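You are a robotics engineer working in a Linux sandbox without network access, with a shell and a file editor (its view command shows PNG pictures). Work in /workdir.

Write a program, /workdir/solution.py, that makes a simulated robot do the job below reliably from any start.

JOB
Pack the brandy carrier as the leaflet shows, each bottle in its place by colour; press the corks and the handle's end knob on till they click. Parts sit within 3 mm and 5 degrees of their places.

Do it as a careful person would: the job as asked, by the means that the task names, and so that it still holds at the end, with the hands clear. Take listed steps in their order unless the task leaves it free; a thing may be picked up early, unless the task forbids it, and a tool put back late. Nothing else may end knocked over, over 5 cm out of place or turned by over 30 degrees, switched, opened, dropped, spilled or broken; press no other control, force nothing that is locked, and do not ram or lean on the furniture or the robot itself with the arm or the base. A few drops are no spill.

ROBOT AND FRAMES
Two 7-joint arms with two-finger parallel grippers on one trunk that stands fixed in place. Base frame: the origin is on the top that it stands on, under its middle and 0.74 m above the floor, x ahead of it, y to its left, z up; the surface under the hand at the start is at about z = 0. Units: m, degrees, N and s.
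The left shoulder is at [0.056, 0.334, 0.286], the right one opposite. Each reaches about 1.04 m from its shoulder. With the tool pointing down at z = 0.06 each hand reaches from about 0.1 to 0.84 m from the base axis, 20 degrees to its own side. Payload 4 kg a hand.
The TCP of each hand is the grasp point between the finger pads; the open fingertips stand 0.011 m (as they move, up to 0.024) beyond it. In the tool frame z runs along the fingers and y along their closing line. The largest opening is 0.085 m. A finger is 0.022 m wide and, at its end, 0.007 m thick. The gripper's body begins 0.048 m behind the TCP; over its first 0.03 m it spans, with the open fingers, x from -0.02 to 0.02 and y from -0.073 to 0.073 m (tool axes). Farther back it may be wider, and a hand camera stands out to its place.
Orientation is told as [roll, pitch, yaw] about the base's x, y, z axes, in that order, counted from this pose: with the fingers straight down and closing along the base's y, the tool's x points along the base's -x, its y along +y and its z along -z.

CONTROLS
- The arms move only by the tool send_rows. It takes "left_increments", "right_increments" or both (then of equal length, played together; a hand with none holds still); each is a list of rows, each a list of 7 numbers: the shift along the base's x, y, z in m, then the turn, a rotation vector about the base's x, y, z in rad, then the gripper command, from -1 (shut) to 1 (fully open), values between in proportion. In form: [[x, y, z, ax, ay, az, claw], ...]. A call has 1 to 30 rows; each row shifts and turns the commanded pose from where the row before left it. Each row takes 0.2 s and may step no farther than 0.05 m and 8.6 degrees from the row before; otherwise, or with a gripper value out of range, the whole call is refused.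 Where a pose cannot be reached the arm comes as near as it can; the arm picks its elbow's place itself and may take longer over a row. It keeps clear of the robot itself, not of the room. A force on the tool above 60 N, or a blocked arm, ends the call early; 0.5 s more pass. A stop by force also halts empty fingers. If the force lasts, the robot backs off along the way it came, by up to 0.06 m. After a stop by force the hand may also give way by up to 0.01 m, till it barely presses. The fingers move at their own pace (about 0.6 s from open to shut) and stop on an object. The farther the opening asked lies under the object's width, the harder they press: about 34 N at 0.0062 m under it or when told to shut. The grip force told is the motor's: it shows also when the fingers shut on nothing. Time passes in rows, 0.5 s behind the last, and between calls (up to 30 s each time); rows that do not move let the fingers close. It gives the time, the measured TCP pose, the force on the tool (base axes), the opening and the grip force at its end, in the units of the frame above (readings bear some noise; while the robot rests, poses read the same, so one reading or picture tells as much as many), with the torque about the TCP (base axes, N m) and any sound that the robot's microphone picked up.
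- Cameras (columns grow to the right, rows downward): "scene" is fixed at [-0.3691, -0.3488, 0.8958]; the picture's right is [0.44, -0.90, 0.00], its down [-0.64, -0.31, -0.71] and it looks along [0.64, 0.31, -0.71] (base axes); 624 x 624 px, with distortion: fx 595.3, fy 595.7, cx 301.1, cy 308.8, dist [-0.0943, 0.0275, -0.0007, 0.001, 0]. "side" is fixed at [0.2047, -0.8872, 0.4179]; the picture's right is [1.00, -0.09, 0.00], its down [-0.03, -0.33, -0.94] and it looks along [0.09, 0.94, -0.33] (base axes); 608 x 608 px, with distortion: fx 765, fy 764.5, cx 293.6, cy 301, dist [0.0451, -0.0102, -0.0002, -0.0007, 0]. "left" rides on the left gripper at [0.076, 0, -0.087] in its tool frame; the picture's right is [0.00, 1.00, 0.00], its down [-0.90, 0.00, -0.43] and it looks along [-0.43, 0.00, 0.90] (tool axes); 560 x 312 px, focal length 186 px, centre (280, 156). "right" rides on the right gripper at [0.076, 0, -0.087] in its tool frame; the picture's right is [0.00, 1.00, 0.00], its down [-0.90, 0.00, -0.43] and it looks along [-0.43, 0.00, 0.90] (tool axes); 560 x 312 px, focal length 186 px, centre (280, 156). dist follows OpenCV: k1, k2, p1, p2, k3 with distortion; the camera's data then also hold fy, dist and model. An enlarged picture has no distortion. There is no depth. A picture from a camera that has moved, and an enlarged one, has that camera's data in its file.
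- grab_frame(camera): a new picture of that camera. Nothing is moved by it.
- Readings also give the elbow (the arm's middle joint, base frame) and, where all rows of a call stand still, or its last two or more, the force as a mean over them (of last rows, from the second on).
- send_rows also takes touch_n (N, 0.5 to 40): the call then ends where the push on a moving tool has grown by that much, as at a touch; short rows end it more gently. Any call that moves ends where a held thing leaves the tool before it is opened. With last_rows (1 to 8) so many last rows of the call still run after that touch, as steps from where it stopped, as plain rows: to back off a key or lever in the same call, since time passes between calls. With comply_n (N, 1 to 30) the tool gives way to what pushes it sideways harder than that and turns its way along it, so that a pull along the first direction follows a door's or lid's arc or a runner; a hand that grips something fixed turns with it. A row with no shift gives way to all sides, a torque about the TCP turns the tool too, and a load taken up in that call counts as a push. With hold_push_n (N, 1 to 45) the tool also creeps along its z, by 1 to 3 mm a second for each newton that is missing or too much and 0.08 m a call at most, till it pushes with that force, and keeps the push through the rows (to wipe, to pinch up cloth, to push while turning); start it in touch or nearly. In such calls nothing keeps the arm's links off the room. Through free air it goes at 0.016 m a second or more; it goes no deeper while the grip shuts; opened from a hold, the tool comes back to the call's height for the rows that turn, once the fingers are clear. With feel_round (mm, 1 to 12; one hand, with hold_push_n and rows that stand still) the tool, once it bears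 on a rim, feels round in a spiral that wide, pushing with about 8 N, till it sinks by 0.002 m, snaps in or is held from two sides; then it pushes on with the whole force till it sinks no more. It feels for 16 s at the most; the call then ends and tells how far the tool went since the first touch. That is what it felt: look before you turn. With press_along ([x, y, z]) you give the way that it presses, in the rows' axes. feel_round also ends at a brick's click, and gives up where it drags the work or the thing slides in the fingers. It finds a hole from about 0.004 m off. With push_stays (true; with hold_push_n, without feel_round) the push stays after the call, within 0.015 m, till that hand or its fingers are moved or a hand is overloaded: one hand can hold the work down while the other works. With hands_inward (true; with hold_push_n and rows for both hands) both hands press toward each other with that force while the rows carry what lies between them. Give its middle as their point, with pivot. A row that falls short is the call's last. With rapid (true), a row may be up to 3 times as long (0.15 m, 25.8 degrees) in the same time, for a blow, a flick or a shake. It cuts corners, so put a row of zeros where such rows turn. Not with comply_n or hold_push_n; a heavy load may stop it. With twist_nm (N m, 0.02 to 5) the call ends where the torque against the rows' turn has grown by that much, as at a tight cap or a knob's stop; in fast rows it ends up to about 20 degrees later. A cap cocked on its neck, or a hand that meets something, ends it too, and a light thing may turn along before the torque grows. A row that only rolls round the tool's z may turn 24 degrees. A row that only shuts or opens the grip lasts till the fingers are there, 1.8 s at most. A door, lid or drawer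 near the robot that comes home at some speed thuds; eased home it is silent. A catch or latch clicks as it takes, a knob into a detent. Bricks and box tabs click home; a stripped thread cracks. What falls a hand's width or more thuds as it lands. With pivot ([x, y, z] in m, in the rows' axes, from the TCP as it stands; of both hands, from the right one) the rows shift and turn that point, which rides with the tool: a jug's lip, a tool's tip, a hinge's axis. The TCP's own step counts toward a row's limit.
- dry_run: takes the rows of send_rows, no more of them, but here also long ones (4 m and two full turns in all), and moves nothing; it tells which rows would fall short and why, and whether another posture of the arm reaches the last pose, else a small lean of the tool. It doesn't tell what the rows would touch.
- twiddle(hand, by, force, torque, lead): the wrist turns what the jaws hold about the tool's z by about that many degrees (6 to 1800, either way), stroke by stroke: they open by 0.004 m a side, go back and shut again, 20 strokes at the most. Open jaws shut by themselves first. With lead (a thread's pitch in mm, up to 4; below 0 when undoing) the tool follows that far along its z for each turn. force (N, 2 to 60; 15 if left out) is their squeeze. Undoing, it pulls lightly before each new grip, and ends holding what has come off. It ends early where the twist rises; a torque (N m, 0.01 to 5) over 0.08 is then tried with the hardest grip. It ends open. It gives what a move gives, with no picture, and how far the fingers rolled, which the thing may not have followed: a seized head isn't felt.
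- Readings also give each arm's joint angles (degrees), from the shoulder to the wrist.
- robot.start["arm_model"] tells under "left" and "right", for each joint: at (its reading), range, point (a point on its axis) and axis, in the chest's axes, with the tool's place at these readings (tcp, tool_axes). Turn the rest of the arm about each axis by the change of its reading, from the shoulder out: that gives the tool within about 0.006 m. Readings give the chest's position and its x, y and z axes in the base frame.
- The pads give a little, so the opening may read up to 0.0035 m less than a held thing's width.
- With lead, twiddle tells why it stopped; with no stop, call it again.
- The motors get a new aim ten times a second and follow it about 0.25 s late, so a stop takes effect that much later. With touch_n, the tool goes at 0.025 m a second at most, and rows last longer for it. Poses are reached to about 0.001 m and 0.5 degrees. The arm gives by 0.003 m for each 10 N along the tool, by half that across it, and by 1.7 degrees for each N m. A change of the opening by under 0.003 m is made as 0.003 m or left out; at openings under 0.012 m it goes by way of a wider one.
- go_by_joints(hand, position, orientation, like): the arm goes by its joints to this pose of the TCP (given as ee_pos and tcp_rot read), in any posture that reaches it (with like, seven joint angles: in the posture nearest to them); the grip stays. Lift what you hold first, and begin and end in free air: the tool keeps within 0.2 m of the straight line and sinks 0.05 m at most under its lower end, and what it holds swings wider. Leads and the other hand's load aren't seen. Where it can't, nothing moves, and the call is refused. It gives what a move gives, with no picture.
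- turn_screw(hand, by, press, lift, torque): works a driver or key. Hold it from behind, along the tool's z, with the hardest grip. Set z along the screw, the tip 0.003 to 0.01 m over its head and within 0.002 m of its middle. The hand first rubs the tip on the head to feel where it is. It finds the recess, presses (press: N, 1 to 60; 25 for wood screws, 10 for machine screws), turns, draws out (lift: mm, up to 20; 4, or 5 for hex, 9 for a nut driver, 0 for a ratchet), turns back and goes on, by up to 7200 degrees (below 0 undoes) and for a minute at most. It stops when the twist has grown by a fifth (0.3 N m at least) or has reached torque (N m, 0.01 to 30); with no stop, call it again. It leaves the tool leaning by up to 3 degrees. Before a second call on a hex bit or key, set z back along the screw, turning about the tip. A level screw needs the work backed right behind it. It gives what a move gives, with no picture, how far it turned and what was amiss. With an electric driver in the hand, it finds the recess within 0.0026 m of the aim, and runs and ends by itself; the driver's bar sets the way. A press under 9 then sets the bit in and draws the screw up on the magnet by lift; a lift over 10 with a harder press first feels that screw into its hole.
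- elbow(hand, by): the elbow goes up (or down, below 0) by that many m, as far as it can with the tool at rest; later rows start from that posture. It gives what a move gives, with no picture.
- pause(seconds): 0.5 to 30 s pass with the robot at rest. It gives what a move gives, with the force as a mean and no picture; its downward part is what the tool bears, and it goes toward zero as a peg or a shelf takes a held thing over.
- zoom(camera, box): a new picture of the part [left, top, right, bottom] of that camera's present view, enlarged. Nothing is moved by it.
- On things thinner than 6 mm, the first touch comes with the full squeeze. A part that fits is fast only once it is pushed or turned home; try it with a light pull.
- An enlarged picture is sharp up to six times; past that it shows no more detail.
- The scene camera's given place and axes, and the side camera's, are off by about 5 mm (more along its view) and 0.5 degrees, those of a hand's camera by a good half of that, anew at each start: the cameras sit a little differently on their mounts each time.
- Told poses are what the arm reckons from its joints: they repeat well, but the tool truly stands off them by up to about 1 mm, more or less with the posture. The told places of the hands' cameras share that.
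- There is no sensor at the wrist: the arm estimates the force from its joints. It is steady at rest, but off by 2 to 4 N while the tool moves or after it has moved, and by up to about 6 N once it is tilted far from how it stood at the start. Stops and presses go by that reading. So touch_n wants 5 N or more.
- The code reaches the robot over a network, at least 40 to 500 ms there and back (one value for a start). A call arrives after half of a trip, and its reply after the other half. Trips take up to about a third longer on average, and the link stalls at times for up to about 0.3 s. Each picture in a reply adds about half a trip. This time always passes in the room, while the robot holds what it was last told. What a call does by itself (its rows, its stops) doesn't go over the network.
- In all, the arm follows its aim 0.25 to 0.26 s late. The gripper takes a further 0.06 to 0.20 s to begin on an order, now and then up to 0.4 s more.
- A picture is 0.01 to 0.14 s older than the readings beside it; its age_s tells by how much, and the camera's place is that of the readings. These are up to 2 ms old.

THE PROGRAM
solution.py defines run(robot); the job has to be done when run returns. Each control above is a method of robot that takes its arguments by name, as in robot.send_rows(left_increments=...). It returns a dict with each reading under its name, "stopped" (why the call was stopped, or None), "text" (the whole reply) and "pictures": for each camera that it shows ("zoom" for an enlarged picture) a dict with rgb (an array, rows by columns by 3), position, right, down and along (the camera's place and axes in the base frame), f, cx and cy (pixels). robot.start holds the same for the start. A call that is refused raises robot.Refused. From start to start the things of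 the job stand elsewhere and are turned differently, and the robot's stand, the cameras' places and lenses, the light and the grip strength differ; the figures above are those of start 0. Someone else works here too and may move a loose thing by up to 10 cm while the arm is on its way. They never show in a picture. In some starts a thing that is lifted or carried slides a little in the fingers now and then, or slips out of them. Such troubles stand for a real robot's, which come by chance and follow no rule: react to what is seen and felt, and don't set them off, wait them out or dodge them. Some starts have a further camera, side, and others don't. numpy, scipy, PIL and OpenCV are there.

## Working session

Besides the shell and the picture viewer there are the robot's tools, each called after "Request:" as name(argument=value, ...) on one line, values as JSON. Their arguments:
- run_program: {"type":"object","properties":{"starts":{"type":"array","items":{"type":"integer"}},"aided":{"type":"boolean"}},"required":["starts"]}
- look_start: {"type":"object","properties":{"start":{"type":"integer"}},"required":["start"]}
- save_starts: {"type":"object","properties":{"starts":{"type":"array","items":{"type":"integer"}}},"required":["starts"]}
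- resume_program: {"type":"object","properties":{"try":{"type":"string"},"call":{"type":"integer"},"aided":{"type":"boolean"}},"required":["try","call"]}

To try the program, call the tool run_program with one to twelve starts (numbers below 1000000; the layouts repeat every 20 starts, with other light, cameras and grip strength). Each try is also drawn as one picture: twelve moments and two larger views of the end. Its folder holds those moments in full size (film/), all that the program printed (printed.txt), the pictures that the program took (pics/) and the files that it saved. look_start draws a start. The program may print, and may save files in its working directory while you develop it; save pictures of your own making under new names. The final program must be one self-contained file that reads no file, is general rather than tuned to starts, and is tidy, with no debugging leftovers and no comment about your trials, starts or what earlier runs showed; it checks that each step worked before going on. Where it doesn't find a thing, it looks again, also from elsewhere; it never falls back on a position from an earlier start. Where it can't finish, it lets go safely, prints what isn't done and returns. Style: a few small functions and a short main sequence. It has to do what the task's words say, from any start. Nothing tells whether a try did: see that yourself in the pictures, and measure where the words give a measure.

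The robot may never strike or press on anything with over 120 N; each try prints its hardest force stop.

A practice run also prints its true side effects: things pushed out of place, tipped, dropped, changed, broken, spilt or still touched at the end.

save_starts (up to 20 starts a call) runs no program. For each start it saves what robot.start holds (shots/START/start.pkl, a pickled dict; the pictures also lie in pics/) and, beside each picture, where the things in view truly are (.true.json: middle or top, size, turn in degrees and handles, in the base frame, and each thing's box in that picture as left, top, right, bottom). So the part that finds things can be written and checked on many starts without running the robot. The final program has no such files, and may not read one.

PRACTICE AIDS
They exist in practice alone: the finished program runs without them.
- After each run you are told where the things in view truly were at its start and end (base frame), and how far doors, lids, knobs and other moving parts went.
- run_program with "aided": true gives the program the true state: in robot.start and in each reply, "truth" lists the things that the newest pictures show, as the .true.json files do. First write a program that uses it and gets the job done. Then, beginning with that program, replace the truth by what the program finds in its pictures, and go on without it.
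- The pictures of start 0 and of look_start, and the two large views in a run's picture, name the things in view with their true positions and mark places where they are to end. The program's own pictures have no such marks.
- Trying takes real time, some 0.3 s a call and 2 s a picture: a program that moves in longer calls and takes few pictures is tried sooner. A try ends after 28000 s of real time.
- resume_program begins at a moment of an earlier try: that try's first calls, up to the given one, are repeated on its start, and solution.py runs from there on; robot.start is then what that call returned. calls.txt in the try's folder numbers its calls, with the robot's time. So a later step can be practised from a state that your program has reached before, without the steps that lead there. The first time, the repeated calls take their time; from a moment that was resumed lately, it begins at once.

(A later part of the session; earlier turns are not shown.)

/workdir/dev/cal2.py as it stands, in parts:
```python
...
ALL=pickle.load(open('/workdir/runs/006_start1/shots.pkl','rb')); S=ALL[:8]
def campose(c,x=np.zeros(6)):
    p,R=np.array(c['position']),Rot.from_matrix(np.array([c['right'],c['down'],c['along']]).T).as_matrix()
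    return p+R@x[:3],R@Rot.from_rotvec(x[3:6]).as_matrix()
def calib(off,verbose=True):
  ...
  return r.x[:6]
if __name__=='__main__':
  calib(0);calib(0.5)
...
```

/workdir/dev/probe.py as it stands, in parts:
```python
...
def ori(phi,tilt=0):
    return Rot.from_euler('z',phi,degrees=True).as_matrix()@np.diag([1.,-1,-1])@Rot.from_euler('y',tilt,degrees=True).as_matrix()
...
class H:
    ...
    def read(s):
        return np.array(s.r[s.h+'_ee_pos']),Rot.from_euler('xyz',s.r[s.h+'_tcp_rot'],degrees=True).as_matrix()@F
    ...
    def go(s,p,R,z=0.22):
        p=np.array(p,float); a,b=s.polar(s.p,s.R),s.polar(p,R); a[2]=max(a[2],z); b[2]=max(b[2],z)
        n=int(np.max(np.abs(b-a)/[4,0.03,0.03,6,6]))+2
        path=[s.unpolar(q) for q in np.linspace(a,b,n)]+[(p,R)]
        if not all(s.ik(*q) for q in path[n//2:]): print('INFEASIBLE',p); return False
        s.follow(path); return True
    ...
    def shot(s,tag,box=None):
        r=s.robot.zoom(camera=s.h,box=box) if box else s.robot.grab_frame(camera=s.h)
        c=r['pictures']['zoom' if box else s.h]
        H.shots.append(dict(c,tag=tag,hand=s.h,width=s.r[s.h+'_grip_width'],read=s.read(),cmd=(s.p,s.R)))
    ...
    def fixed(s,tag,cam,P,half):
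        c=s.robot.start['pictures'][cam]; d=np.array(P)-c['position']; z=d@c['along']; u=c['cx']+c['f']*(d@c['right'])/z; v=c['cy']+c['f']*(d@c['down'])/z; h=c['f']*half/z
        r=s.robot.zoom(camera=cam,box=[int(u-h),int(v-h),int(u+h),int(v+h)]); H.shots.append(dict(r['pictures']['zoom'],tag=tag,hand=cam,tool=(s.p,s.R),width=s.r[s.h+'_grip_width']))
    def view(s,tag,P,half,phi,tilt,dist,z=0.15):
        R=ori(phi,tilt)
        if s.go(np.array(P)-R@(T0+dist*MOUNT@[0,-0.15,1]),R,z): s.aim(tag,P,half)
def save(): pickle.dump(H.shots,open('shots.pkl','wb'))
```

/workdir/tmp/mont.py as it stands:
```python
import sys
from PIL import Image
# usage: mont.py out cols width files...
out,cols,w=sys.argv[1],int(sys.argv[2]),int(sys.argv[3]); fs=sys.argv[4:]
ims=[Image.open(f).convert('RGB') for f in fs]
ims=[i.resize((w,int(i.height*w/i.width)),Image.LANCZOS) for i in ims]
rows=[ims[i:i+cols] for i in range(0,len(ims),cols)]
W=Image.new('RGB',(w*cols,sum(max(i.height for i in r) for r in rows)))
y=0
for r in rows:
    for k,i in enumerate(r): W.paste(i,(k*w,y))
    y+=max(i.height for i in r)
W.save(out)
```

```bash
cd /workdir; cat > dev/geom.py <<'E'
import cv2
import numpy as np
from scipy.optimize import least_squares
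from scipy.spatial.transform import Rotation

# ---------------------------------------------------------------- poses (4 x 4 matrices)


def shift(x=0.0, y=0.0, z=0.0):
    pose = np.eye(4)
    pose[:3, 3] = x, y, z
    return pose


def turn(x=0.0, y=0.0, z=0.0):
    """The pose turned by this rotation vector, in degrees."""
    pose = np.eye(4)
    pose[:3, :3] = Rotation.from_rotvec([x, y, z], degrees=True).as_matrix()
    return pose


def nudge(six):
    """The pose for a shift (mm) and a rotation vector (degrees)."""
    return shift(*np.asarray(six[:3]) / 1000) @ turn(*six[3:])


def apply(pose, points):
    return np.asarray(points) @ pose[:3, :3].T + pose[:3, 3]


def inverse(pose):
    return np.linalg.inv(pose)


# ---------------------------------------------------------------- shapes


def span(x, y, z):
    """A box from its ranges; a single number r stands for -r..r."""
    return np.array([(-r, r) if np.isscalar(r) else sorted(r) for r in (x, y, z)], float).T


def circle(radius, count=48):
    angles = np.linspace(0, 2 * np.pi, count + 1)
    return np.c_[radius * np.cos(angles), radius * np.sin(angles), 0 * angles]


def rectangle(x, y, z):
    (x0, y0, _), (x1, y1, _) = span(x, y, 0)
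    return np.array([[x0, y0, z], [x1, y0, z], [x1, y1, z], [x0, y1, z], [x0, y0, z]])


def uprights(x, y, z):
    return [np.array([[a, b, z[0]], [a, b, z[1]]]) for a, b, _ in rectangle(x, y, 0)[:4]]


class Shape:
    """A solid made of boxes and of a profile [(radius, z), ...] turned about z,
    with the edges (polylines) by which a camera can place it."""

    def __init__(self, boxes=(), profile=(), edges=()):
        self.boxes, self.profile, self.edges = list(boxes), np.array(profile, float), list(edges)

    def distance(self, points):
        """Roughly how far the points lie outside the solid (inside: below 0)."""
        gaps = [np.maximum(low - points, points - high) for low, high in self.boxes]
        for (r0, z0), (r1, z1) in zip(self.profile, self.profile[1:]):
            if z1 > z0:
                z = points[..., 2]
                radial = np.hypot(points[..., 0], points[..., 1]) - np.interp(z, (z0, z1), (r0, r1))
                gaps.append(np.stack([radial, np.maximum(z0 - z, z - z1)], -1))
        return np.min([np.linalg.norm(np.maximum(g, 0), axis=-1) + np.minimum(g.max(-1), 0) for g in gaps], 0)

    def outline(self, eye):
        """The edges and the contours as seen from eye, as pairs of end points."""
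        lines = list(self.edges)
        for (r0, z0), (r1, z1) in zip(self.profile, self.profile[1:]):
            if z1 > z0:
                cosine = (r0 + (r1 - r0) * (eye[2] - z0) / (z1 - z0)) / np.hypot(eye[0], eye[1])
                for side in (-1, 1) if abs(cosine) < 0.95 else ():
                    a = np.arctan2(eye[1], eye[0]) + side * np.arccos(cosine)
                    lines.append(np.array([[r * np.cos(a), r * np.sin(a), z] for r, z in ((r0, z0), (r1, z1))]))
        return np.concatenate([np.stack([line[:-1], line[1:]], 1) for line in lines])
E
cat > dev/dims.py <<'E'
import sys,pickle; sys.path.insert(0,'/workdir/dev')
from geom import *
import cal2
from PIL import Image
np.set_printoptions(precision=2,suppress=True,linewidth=200)
X=cal2.calib(0.5,False); ALL=cal2.ALL
class V:
    def __init__(s,c,x=X):
        p,R=cal2.campose(c,x); s.pose=np.eye(4); s.pose[:3,:3]=R; s.pose[:3,3]=p; s.f=c['f']; s.c=np.array([c['cx'],c['cy']])-0.5; s.rgb=c['rgb']
        s.lab=cv2.GaussianBlur(cv2.cvtColor(c['rgb'].astype(np.float32)/255,cv2.COLOR_RGB2Lab),(0,0),0.8)
    def px(s,P):
        q=apply(inverse(s.pose),P); return s.c+s.f*q[...,:2]/q[...,2:]
def samples(shape,pose,v,counts=None):
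    seg=shape.outline(apply(inverse(pose),v.pose[:3,3]))
    if counts is None: counts=np.ceil(np.linalg.norm(seg[:,1]-seg[:,0],axis=1)/0.002).astype(int)
    i=np.repeat(np.arange(len(seg)),counts); t=np.concatenate([(np.arange(c)+.5)/c for c in counts])[:,None]
    return seg[i,0]*(1-t)+seg[i,1]*t,seg[i,1]-seg[i,0],counts
def visible(shape,pose,v,P):
    e=apply(inverse(pose),v.pose[:3,3]); d=e-P; d/=np.linalg.norm(d,axis=1)[:,None]
    return shape.distance(P[:,None]+d[:,None]*np.arange(0.001,0.15,0.0015)[:,None]).min(1)>-0.0002
def fitdims(build,x0,idx,out,ranges=(2,1.2,0.8,0.6),per=0.3,fixed=()):
    names=list(x0); x=np.array([x0[k] for k in names],float); x00=x.copy(); views=[V(ALL[i]) for i in idx]; n=len(x); x=np.r_[x,np.zeros(3*len(views))]
    def model(x,k):
        sh,pose=build(**dict(zip(names,x[:n]/1000))); return sh,shift(*x[n+3*k:n+3*k+3]/1000)@pose
    for rg in ranges:
        obs=[]
        for k,v in enumerate(views):
            sh,pose=model(x,k); P,T,cnt=samples(sh,pose,v); ok=visible(sh,pose,v,P)
            W=apply(pose,P); u=v.px(W); tt=v.px(apply(pose,P+T*0.01))-u; nn=tt[:,::-1]*[1,-1]; nn/=np.linalg.norm(nn,axis=1)[:,None]+1e-12
            mm=np.linalg.norm(W-v.pose[:3,3],axis=1)*1000/v.f; K=int(rg/mm.mean())+2
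            g=u[:,None]+nn[:,None]*np.arange(-K-1,K+2)[:,None]; ok&=(g.min((1,2))>0)&(g[...,0].max(1)<v.rgb.shape[1]-1)&(g[...,1].max(1)<v.rgb.shape[0]-1)
            s=cv2.remap(v.lab,g[...,0].astype(np.float32),g[...,1].astype(np.float32),cv2.INTER_LINEAR); G=np.linalg.norm(s[:,2:]-s[:,:-2],axis=2)
            j=np.argmax(G,1); ok&=(j>0)&(j<2*K)&(G.max(1)>2.5); j=np.clip(j,1,2*K-1); r=np.arange(len(j)); a,b,c=G[r,j-1],G[r,j],G[r,j+1]
            obs.append((cnt,ok,u+nn*(j-K+0.5*(a-c)/(a-2*b+c-1e-9))[:,None],nn,mm))
        def res(x):
            o=[]
            for k,(v,(cnt,ok,tg,nn,mm)) in enumerate(zip(views,obs)):
                sh,pose=model(x,k); P,_,_=samples(sh,pose,v,cnt); o.append((((v.px(apply(pose,P))-tg)*nn).sum(1)*mm)[ok])
            return np.r_[np.concatenate(o),x[n:]*0.3/per,(x[:n]-x00)*[100 if k in fixed else 0.02 for k in names]]
        r=least_squares(res,x,loss='soft_l1',f_scale=0.15,diff_step=None,max_nfev=15); x=r.x
    print({k:round(float(a),2) for k,a in zip(names,x)},'med',np.median(np.abs(r.fun)).round(3)); print(x[n:].reshape(-1,3).T)
    fs=[]
    for k,v in enumerate(views):
        sh,pose=model(x,k); P,_,_=samples(sh,pose,v); u=v.px(apply(pose,P[visible(sh,pose,v,P)])); im=cv2.resize(v.rgb,None,fx=2,fy=2,interpolation=cv2.INTER_CUBIC)
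        for a in u: cv2.circle(im,(int(a[0]*2+1),int(a[1]*2+1)),1,(0,255,255),-1)
        Image.fromarray(im).save(f'/workdir/tmp/{out}{k}.png')
def carrier(x,y,z,yaw,L,W,l,w,H,ph,pw,pt,hz,hr,dz,dt,fl):
    boxes=[span(L,W,(0,fl)),span(l,dt,(0,dz))]; edges=[rectangle(L,W,H),rectangle(l,w,H),rectangle(L,W,0),rectangle(l,dt,dz),rectangle(l,w,fl),*uprights(L,W,(0,H))]
    for s in(-1,1):
        boxes+=[span(L,(s*w,s*W),(0,H)),span((s*l,s*L),W,(0,H)),span((s*pt,s*L),pw,(0,ph))]
        edges+=[rectangle((s*pt,s*L),pw,ph),*uprights((s*pt,s*L),pw,(H,ph))]+[apply(shift(s*a,0,hz)@turn(y=90),circle(hr,24)) for a in(pt,L)]
    return Shape(boxes,edges=edges),shift(x,y,z)@turn(z=yaw*1000)
if __name__=='__main__':
    fitdims(carrier,dict(x=262,y=61,z=1,yaw=1,L=74,W=49.5,l=68,w=43.5,H=58,ph=169,pw=13,pt=68,hz=155,hr=6.5,dz=54,dt=1.5,fl=5),[20,21,22,23,24,25,26,27,28],'c',ranges=(3,2.5,2,1.5,1,0.7))
E
python3 dev/dims.py; cd tmp; python3 mont.py a.png 2 800 c1.png c2.png c4.png c5.png c6.png c8.png
```

```text
{'x': 262.37, 'y': 60.23, 'z': 1.79, 'yaw': 1.98, 'L': 73.72, 'W': 49.24, 'l': 66.01, 'w': 43.48, 'H': 57.56, 'ph': 168.61, 'pw': 13.81, 'pt': 66.07, 'hz': 151.79, 'hr': 6.69, 'dz': 57.92, 'dt': 1.65, 'fl': 7.16} med 0.126
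[[ 0.08 -0.46  0.01 -0.02 -0.5  -0.12  1.44  0.11  0.09]
 [ 0.1  -0.03 -0.11  0.16  0.33 -0.05 -0.39 -0.04  0.01]
 [ 0.32 -0.13 -0.48 -0.19 -0.15 -0.08  1.04  0.3   0.19]]
```

View /workdir/tmp/a.png

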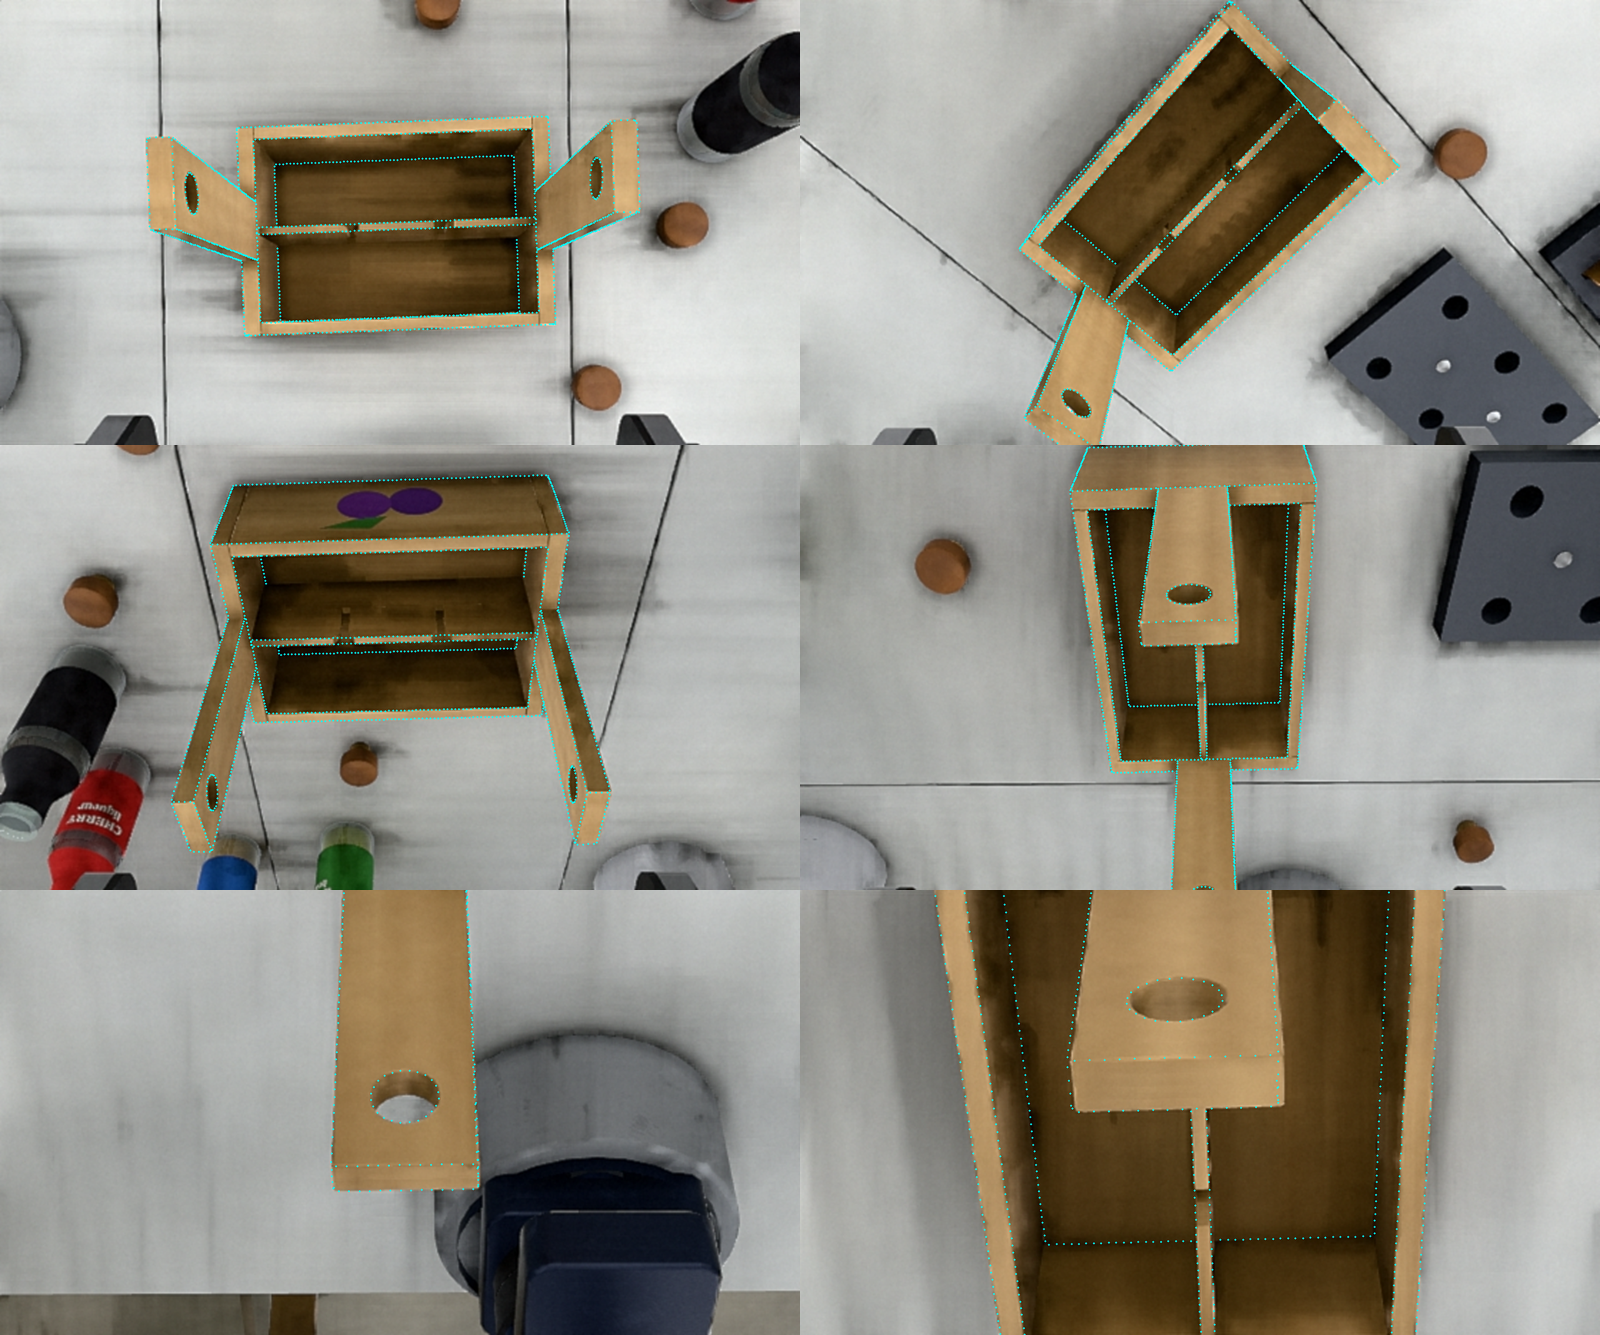

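```bash
cd /workdir
cat > dev/dims2.py <<'E'
from dims import *
def turned(prof,rings=()):
    return Shape(profile=prof,edges=[apply(shift(z=z),circle(r,32)) for r,z in list(prof)+list(rings)])
def cork(x,y,z,rs,hs,rh,hc,rt): return turned([(rs,0),(rs,hs),(rh,hs),(rh,hc),(rt,0.0255)]),shift(x,y,z)
fitdims(cork,dict(x=381,y=-269,z=1.5,rs=6.3,hs=13,rh=12,hc=24,rt=11),[17,18,19],'k',ranges=(2.5,2,1.5,1,0.6,0.4))
def knob(x,y,z,r,l,c,rt,rm): return turned([(r,0),(r,c),(rt,l)],[(rm,0)]),shift(x,y,z)@turn(x=-90)
fitdims(knob,dict(x=501,y=-122,z=27,r=11,l=24,c=21,rt=8,rm=7.5),[10,11,12,13],'n',ranges=(3,2.5,2,1.5,1,0.6,0.4))
def rod(x,y,z,yaw,r,rk,lk,c,rt,L,tc,tr): return turned([(rt,0),(rk,c),(rk,lk),(r,lk),(r,L-tc),(tr,L)]),shift(x,y,z)@turn(z=yaw*1000)@turn(x=-90)
fitdims(rod,dict(x=501,y=-340.5,z=27,yaw=0.5,r=6,rk=11,lk=20,c=2,rt=9,L=181,tc=2,tr=4.5),[8,9,14,15,16],'r',ranges=(3,2.5,2,1.5,1,0.6))
def cards(x,y,z,yaw,l,t,gap,X,Y,H):
    b=[span(l,(s*gap-t,s*gap+t),(0,0.054)) for s in(-1,1)]+[span(X,Y,(0,H))]; e=[rectangle(X,Y,H),rectangle(X,Y,0)]
    for s in(-1,1): e+=[rectangle(l,(s*gap-t,s*gap+t),0.054),*uprights(l,(s*gap-t,s*gap+t),(H,0.054))]
    return Shape(b,edges=e),shift(x,y,z)@turn(z=yaw*1000)
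fitdims(cards,dict(x=420,y=-150,z=1.5,yaw=0.5,l=43,t=1.5,gap=25,X=51,Y=45,H=20),[8,9,15],'d',ranges=(3,2.5,2,1.5,1,0.6))
def bottle(x,y,z,r,hb,hn,rn,hl,rl,ri): return turned([(r,0),(r,hb),(rn,hn),(rn,hl),(rl,hl),(rl,0.118)],[(ri,0.118)]),shift(x,y,z)
fitdims(bottle,dict(x=439,y=121,z=1.5,r=20,hb=76,hn=95,rn=9.5,hl=112,rl=10.5,ri=7.5),[29,30,31,24],'b',ranges=(3,2.5,2,1.5,1,0.6))
E
python3 dev/dims2.py; cd tmp; python3 mont.py a.png 3 620 k0.png k1.png n1.png n2.png r0.png r2.png r4.png d0.png d1.png b0.png b1.png b2.png
```

```text
Traceback (most recent call last):
  File "/workdir/dev/dims2.py", line 5, in <module>
    fitdims(cork,dict(x=381,y=-269,z=1.5,rs=6.3,hs=13,rh=12,hc=24,rt=11),[17,18,19],'k',ranges=(2.5,2,1.5,1,0.6,0.4))
    ~~~~~~~^^^^^^^^^^^^^^^^^^^^^^^^^^^^^^^^^^^^^^^^^^^^^^^^^^^^^^^^^^^^^^^^^^^^^^^^^^^^^^^^^^^^^^^^^^^^^^^^^^^^^^^^^^
  File "/workdir/dev/dims.py", line 40, in fitdims
    r=least_squares(res,x,loss='soft_l1',f_scale=0.15,diff_step=None,max_nfev=15); x=r.x
  File "/workdir/dev/dims.py", line 38, in res
    sh,pose=model(x,k); P,_,_=samples(sh,pose,v,cnt); o.append((((v.px(apply(pose,P))-tg)*nn).sum(1)*mm)[ok])
                              ~~~~~~~^^^^^^^^^^^^^^^
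  File "/workdir/dev/dims.py", line 16, in samples
    i=np.repeat(np.arange(len(seg)),counts); t=np.concatenate([(np.arange(c)+.5)/c for c in counts])[:,None]
ValueError: operands could not be broadcast together with shape (164,) (166,)
Traceback (most recent call last):
  File "/workdir/tmp/mont.py", line 5, in <module>
    ims=[Image.open(f).convert('RGB') for f in fs]
         ~~~~~~~~~~^^^
FileNotFoundError: [Errno 2] No such file or directory: 'k0.png'
```

View /workdir/tmp/a.png

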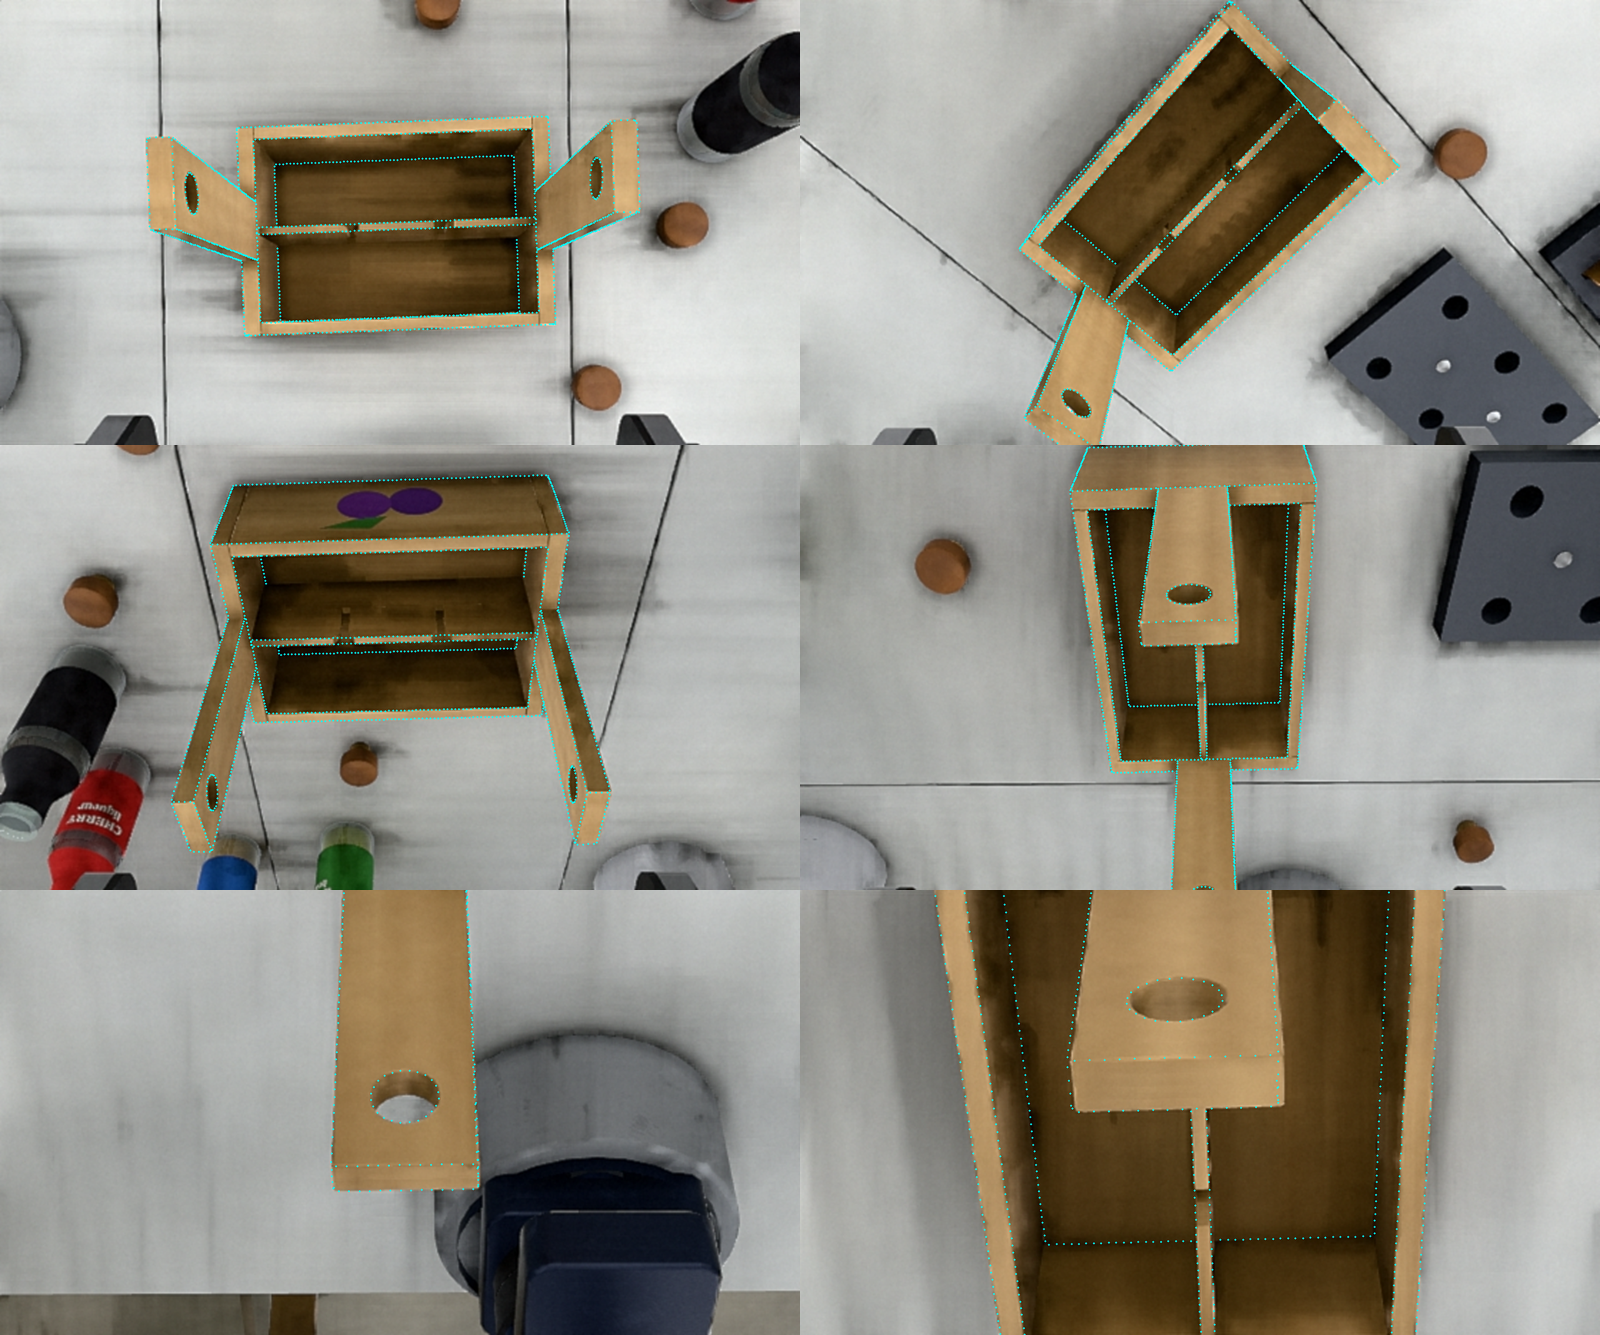

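```bash
cd /workdir; python3 - <<'E'
s=open('dev/geom.py').read()
s=s.replace("""                for side in (-1, 1) if abs(cosine) < 0.95 else ():
                    a = np.arctan2(eye[1], eye[0]) + side * np.arccos(cosine)
""","""                for side in (-1, 1):
                    a = np.arctan2(eye[1], eye[0]) + side * np.arccos(np.clip(cosine, -1, 1))
""")
open('dev/geom.py','w').write(s)
E
rm tmp/a.png; python3 dev/dims2.py 2>&1 | tail -22; cd tmp; python3 mont.py a.png 3 620 k0.png k1.png n1.png n2.png r0.png r2.png r4.png d0.png d1.png b0.png b1.png b2.png
```

```text
    self._update_fun()
    ~~~~~~~~~~~~~~~~^^
    self.f = self.fun_wrapped(xp_copy(self.x))
             ~~~~~~~~~~~~~~~~^^^^^^^^^^^^^^^^^
    return np.atleast_1d(self.fun(x))
                         ~~~~~~~~^^^
    return self.f(x, *self.args, **self.kwargs)
           ~~~~~~^^^^^^^^^^^^^^^^^^^^^^^^^^^^^^
  File "/workdir/dev/dims.py", line 38, in res
    sh,pose=model(x,k); P,_,_=samples(sh,pose,v,cnt); o.append((((v.px(apply(pose,P))-tg)*nn).sum(1)*mm)[ok])
                              ~~~~~~~^^^^^^^^^^^^^^^
  File "/workdir/dev/dims.py", line 16, in samples
    i=np.repeat(np.arange(len(seg)),counts); t=np.concatenate([(np.arange(c)+.5)/c for c in counts])[:,None]
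    return _wrapfunc(a, 'repeat', repeats, axis=axis)
    return bound(*args, **kwds)
ValueError: operands could not be broadcast together with shape (164,) (166,)Traceback (most recent call last):
  File "/workdir/tmp/mont.py", line 5, in <module>
    ims=[Image.open(f).convert('RGB') for f in fs]
         ~~~~~~~~~~^^^
    fp = builtins.open(filename, "rb")
FileNotFoundError: [Errno 2] No such file or directory: 'k0.png'
```

```bash
cd /workdir; sed -i 's/(rt,0.0255)\]/(rt,hc+0.001)]/; s/(r,0),(r,c),(rt,l)\]/(r,0),(r,l-abs(c)-1e-5),(rt,l)]/; s/l=24,c=21/l=24,c=3/; s/(rk,c),(rk,lk)/(rk,abs(c)+1e-5),(rk,lk)/; s/(r,L-tc)/(r,L-abs(tc)-1e-5)/; s/(rn,hl),(rl,hl),(rl,0.118)/(rn,min(hl,0.1175)),(rl,min(hl,0.1175)),(rl,0.118)/' dev/dims2.py; python3 dev/dims2.py 2>&1 | tail -22 | cut -c1-250; cd tmp; python3 mont.py a.png 3 620 k0.png k1.png n1.png n2.png r0.png r2.png r4.png d0.png d1.png b0.png b1.png b2.png
```

```text
    self._update_fun()
    ~~~~~~~~~~~~~~~~^^
    self.f = self.fun_wrapped(xp_copy(self.x))
             ~~~~~~~~~~~~~~~~^^^^^^^^^^^^^^^^^
    return np.atleast_1d(self.fun(x))
                         ~~~~~~~~^^^
    return self.f(x, *self.args, **self.kwargs)
           ~~~~~~^^^^^^^^^^^^^^^^^^^^^^^^^^^^^^
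  File "/workdir/dev/dims.py", line 38, in res
    sh,pose=model(x,k); P,_,_=samples(sh,pose,v,cnt); o.append((((v.px(apply(pose,P))-tg)*nn).sum(1)*mm)[ok])
                              ~~~~~~~^^^^^^^^^^^^^^^
  File "/workdir/dev/dims.py", line 16, in samples
    i=np.repeat(np.arange(len(seg)),counts); t=np.concatenate([(np.arange(c)+.5)/c for c in counts])[:,None]
    return _wrapfunc(a, 'repeat', repeats, axis=axis)
    return bound(*args, **kwds)
ValueError: operands could not be broadcast together with shape (164,) (166,)Traceback (most recent call last):
  File "/workdir/tmp/mont.py", line 5, in <module>
    ims=[Image.open(f).convert('RGB') for f in fs]
         ~~~~~~~~~~^^^
    fp = builtins.open(filename, "rb")
FileNotFoundError: [Errno 2] No such file or directory: 'k0.png'
```

```bash
cd /workdir; sed -i 's/100 if k in fixed else 0.02/100 if k in fixed else 0.2/; s/r=least_squares(res,x,loss=.soft_l1.,f_scale=0.15,diff_step=None,max_nfev=15); x=r.x/r=least_squares(lambda d:res(x+d),0*x,loss="soft_l1",f_scale=0.15,max_nfev=15,bounds=(-0.7,0.7)); x=x+r.x/' dev/dims.py; python3 dev/dims2.py 2>&1 | tail -22 | cut -c1-250; cd tmp; python3 mont.py a.png 3 620 k0.png k1.png n1.png n2.png r0.png r2.png r4.png d0.png d1.png b0.png b1.png b2.png 2>&1 | tail -1
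```

```text
{'x': 380.37, 'y': -269.33, 'z': 3.17, 'rs': 6.59, 'hs': 11.58, 'rh': 11.95, 'hc': 21.35, 'rt': 11.79} med 0.066
[[ 0.19 -0.31 -0.  ]
 [-0.14  0.06  0.03]
 [ 0.01 -0.08  0.11]]
{'x': 499.93, 'y': -120.57, 'z': 25.58, 'r': 10.91, 'l': 24.73, 'c': 1.56, 'rt': 7.22, 'rm': 7.5} med 0.107
[[-0.07  0.04 -2.45  2.34]
 [ 0.17  1.35 -0.17 -0.21]
 [ 0.05 -0.   -0.4   0.08]]
{'x': 501.49, 'y': -339.99, 'z': 27.63, 'yaw': 0.55, 'r': 6.17, 'rk': 10.76, 'lk': 20.28, 'c': 2.95, 'rt': 7.21, 'L': 180.82, 'tc': 2.07, 'tr': 4.42} med 0.071
[[ 0.63  0.96 -0.05 -0.23 -0.15]
 [ 0.28 -0.02 -0.15  0.    0.01]
 [-0.63 -1.18  0.29  0.23  0.06]]
{'x': 419.14, 'y': -150.73, 'z': 0.69, 'yaw': 0.69, 'l': 43.03, 't': 0.0, 'gap': 23.51, 'X': 52.46, 'Y': 45.32, 'H': 18.25} med 0.095
[[ 0.02  0.14 -1.1 ]
 [-0.12 -0.09  0.94]
 [ 0.    0.21 -1.55]]
{'x': 438.64, 'y': 121.67, 'z': -0.43, 'r': 19.9, 'hb': 77.56, 'hn': 97.16, 'rn': 10.96, 'hl': 112.21, 'rl': 10.86, 'ri': 7.7} med 0.219
[[ 0.09 -0.12  1.6  -1.05]
 [-0.52  0.02  0.08  0.09]
 [-4.2   1.49 -0.11  3.54]]
```

View /workdir/tmp/a.png

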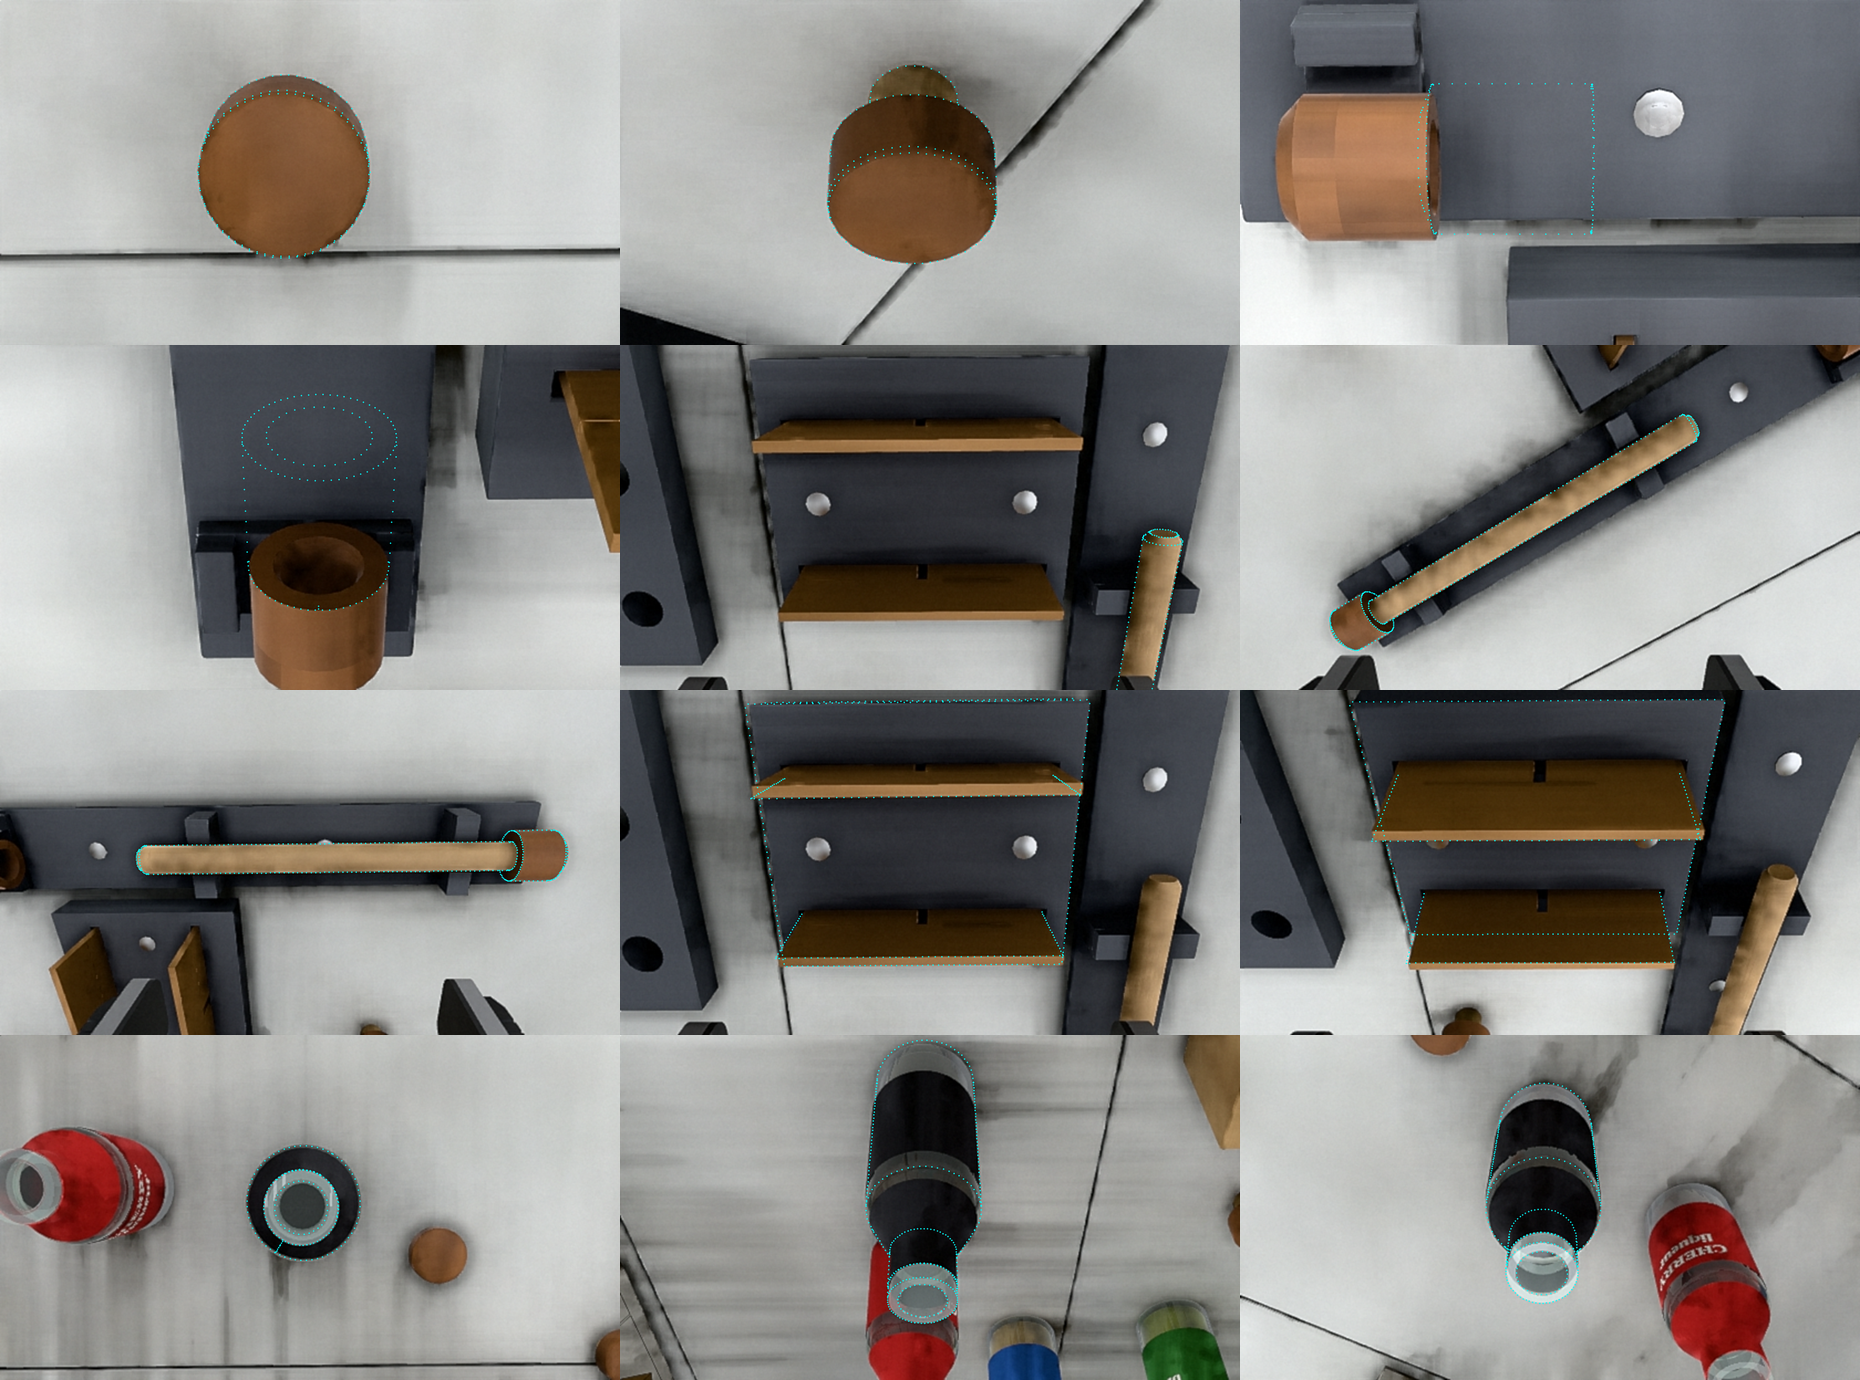

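```bash
cd /workdir
cat dev/probe.py - > solution.py <<'E'
def run(robot):
    L,R=H(robot,'left'),H(robot,'right'); box=[160,165,400,299]
    for A,s in ((L,1),(R,-1)):
        A.go([0.33,s*0.3,0.38],ori(0,15),0.38); A.shot('survey'); A.shot('fingers',box)
    for A,s in ((L,1),(R,-1)):
        A.go([0.38,s*0.22,0.38],ori(-s*160,15),0.38); A.shot('survey'); A.shot('fingers',box)
    T={(t['name'],tuple(t['centre'])):t for t in robot.start['truth']} if 'truth' in robot.start else {}
    if T:
        for t in T.values():
            if 'bottle' in t['name'] and 'carrier' not in t['name']:
                try: R.fixed('sidebottle','side',t['centre'],0.07)
                except Exception as e: print(e)
        rod=[t for t in T.values() if 'rod' in t['name']][0]['centre']
        C=np.array(rod)+[-0.214,0.11,-0.008]
        for A,B,s in ((R,L,1),(L,R,-1)):
            B.go([0.25,s*0.5,0.38],ori(0,0),0.38)
            for phi,tilt,d in ((150,0,0.24),(90,-15,0.2),(30,0,0.24),(-30,10,0.3),(-90,0,0.24),(0,-20,0.3)): A.view('plate',C,0.065,phi*s,tilt,d,0.24)
    save()
E
```

```text
(no output)
```

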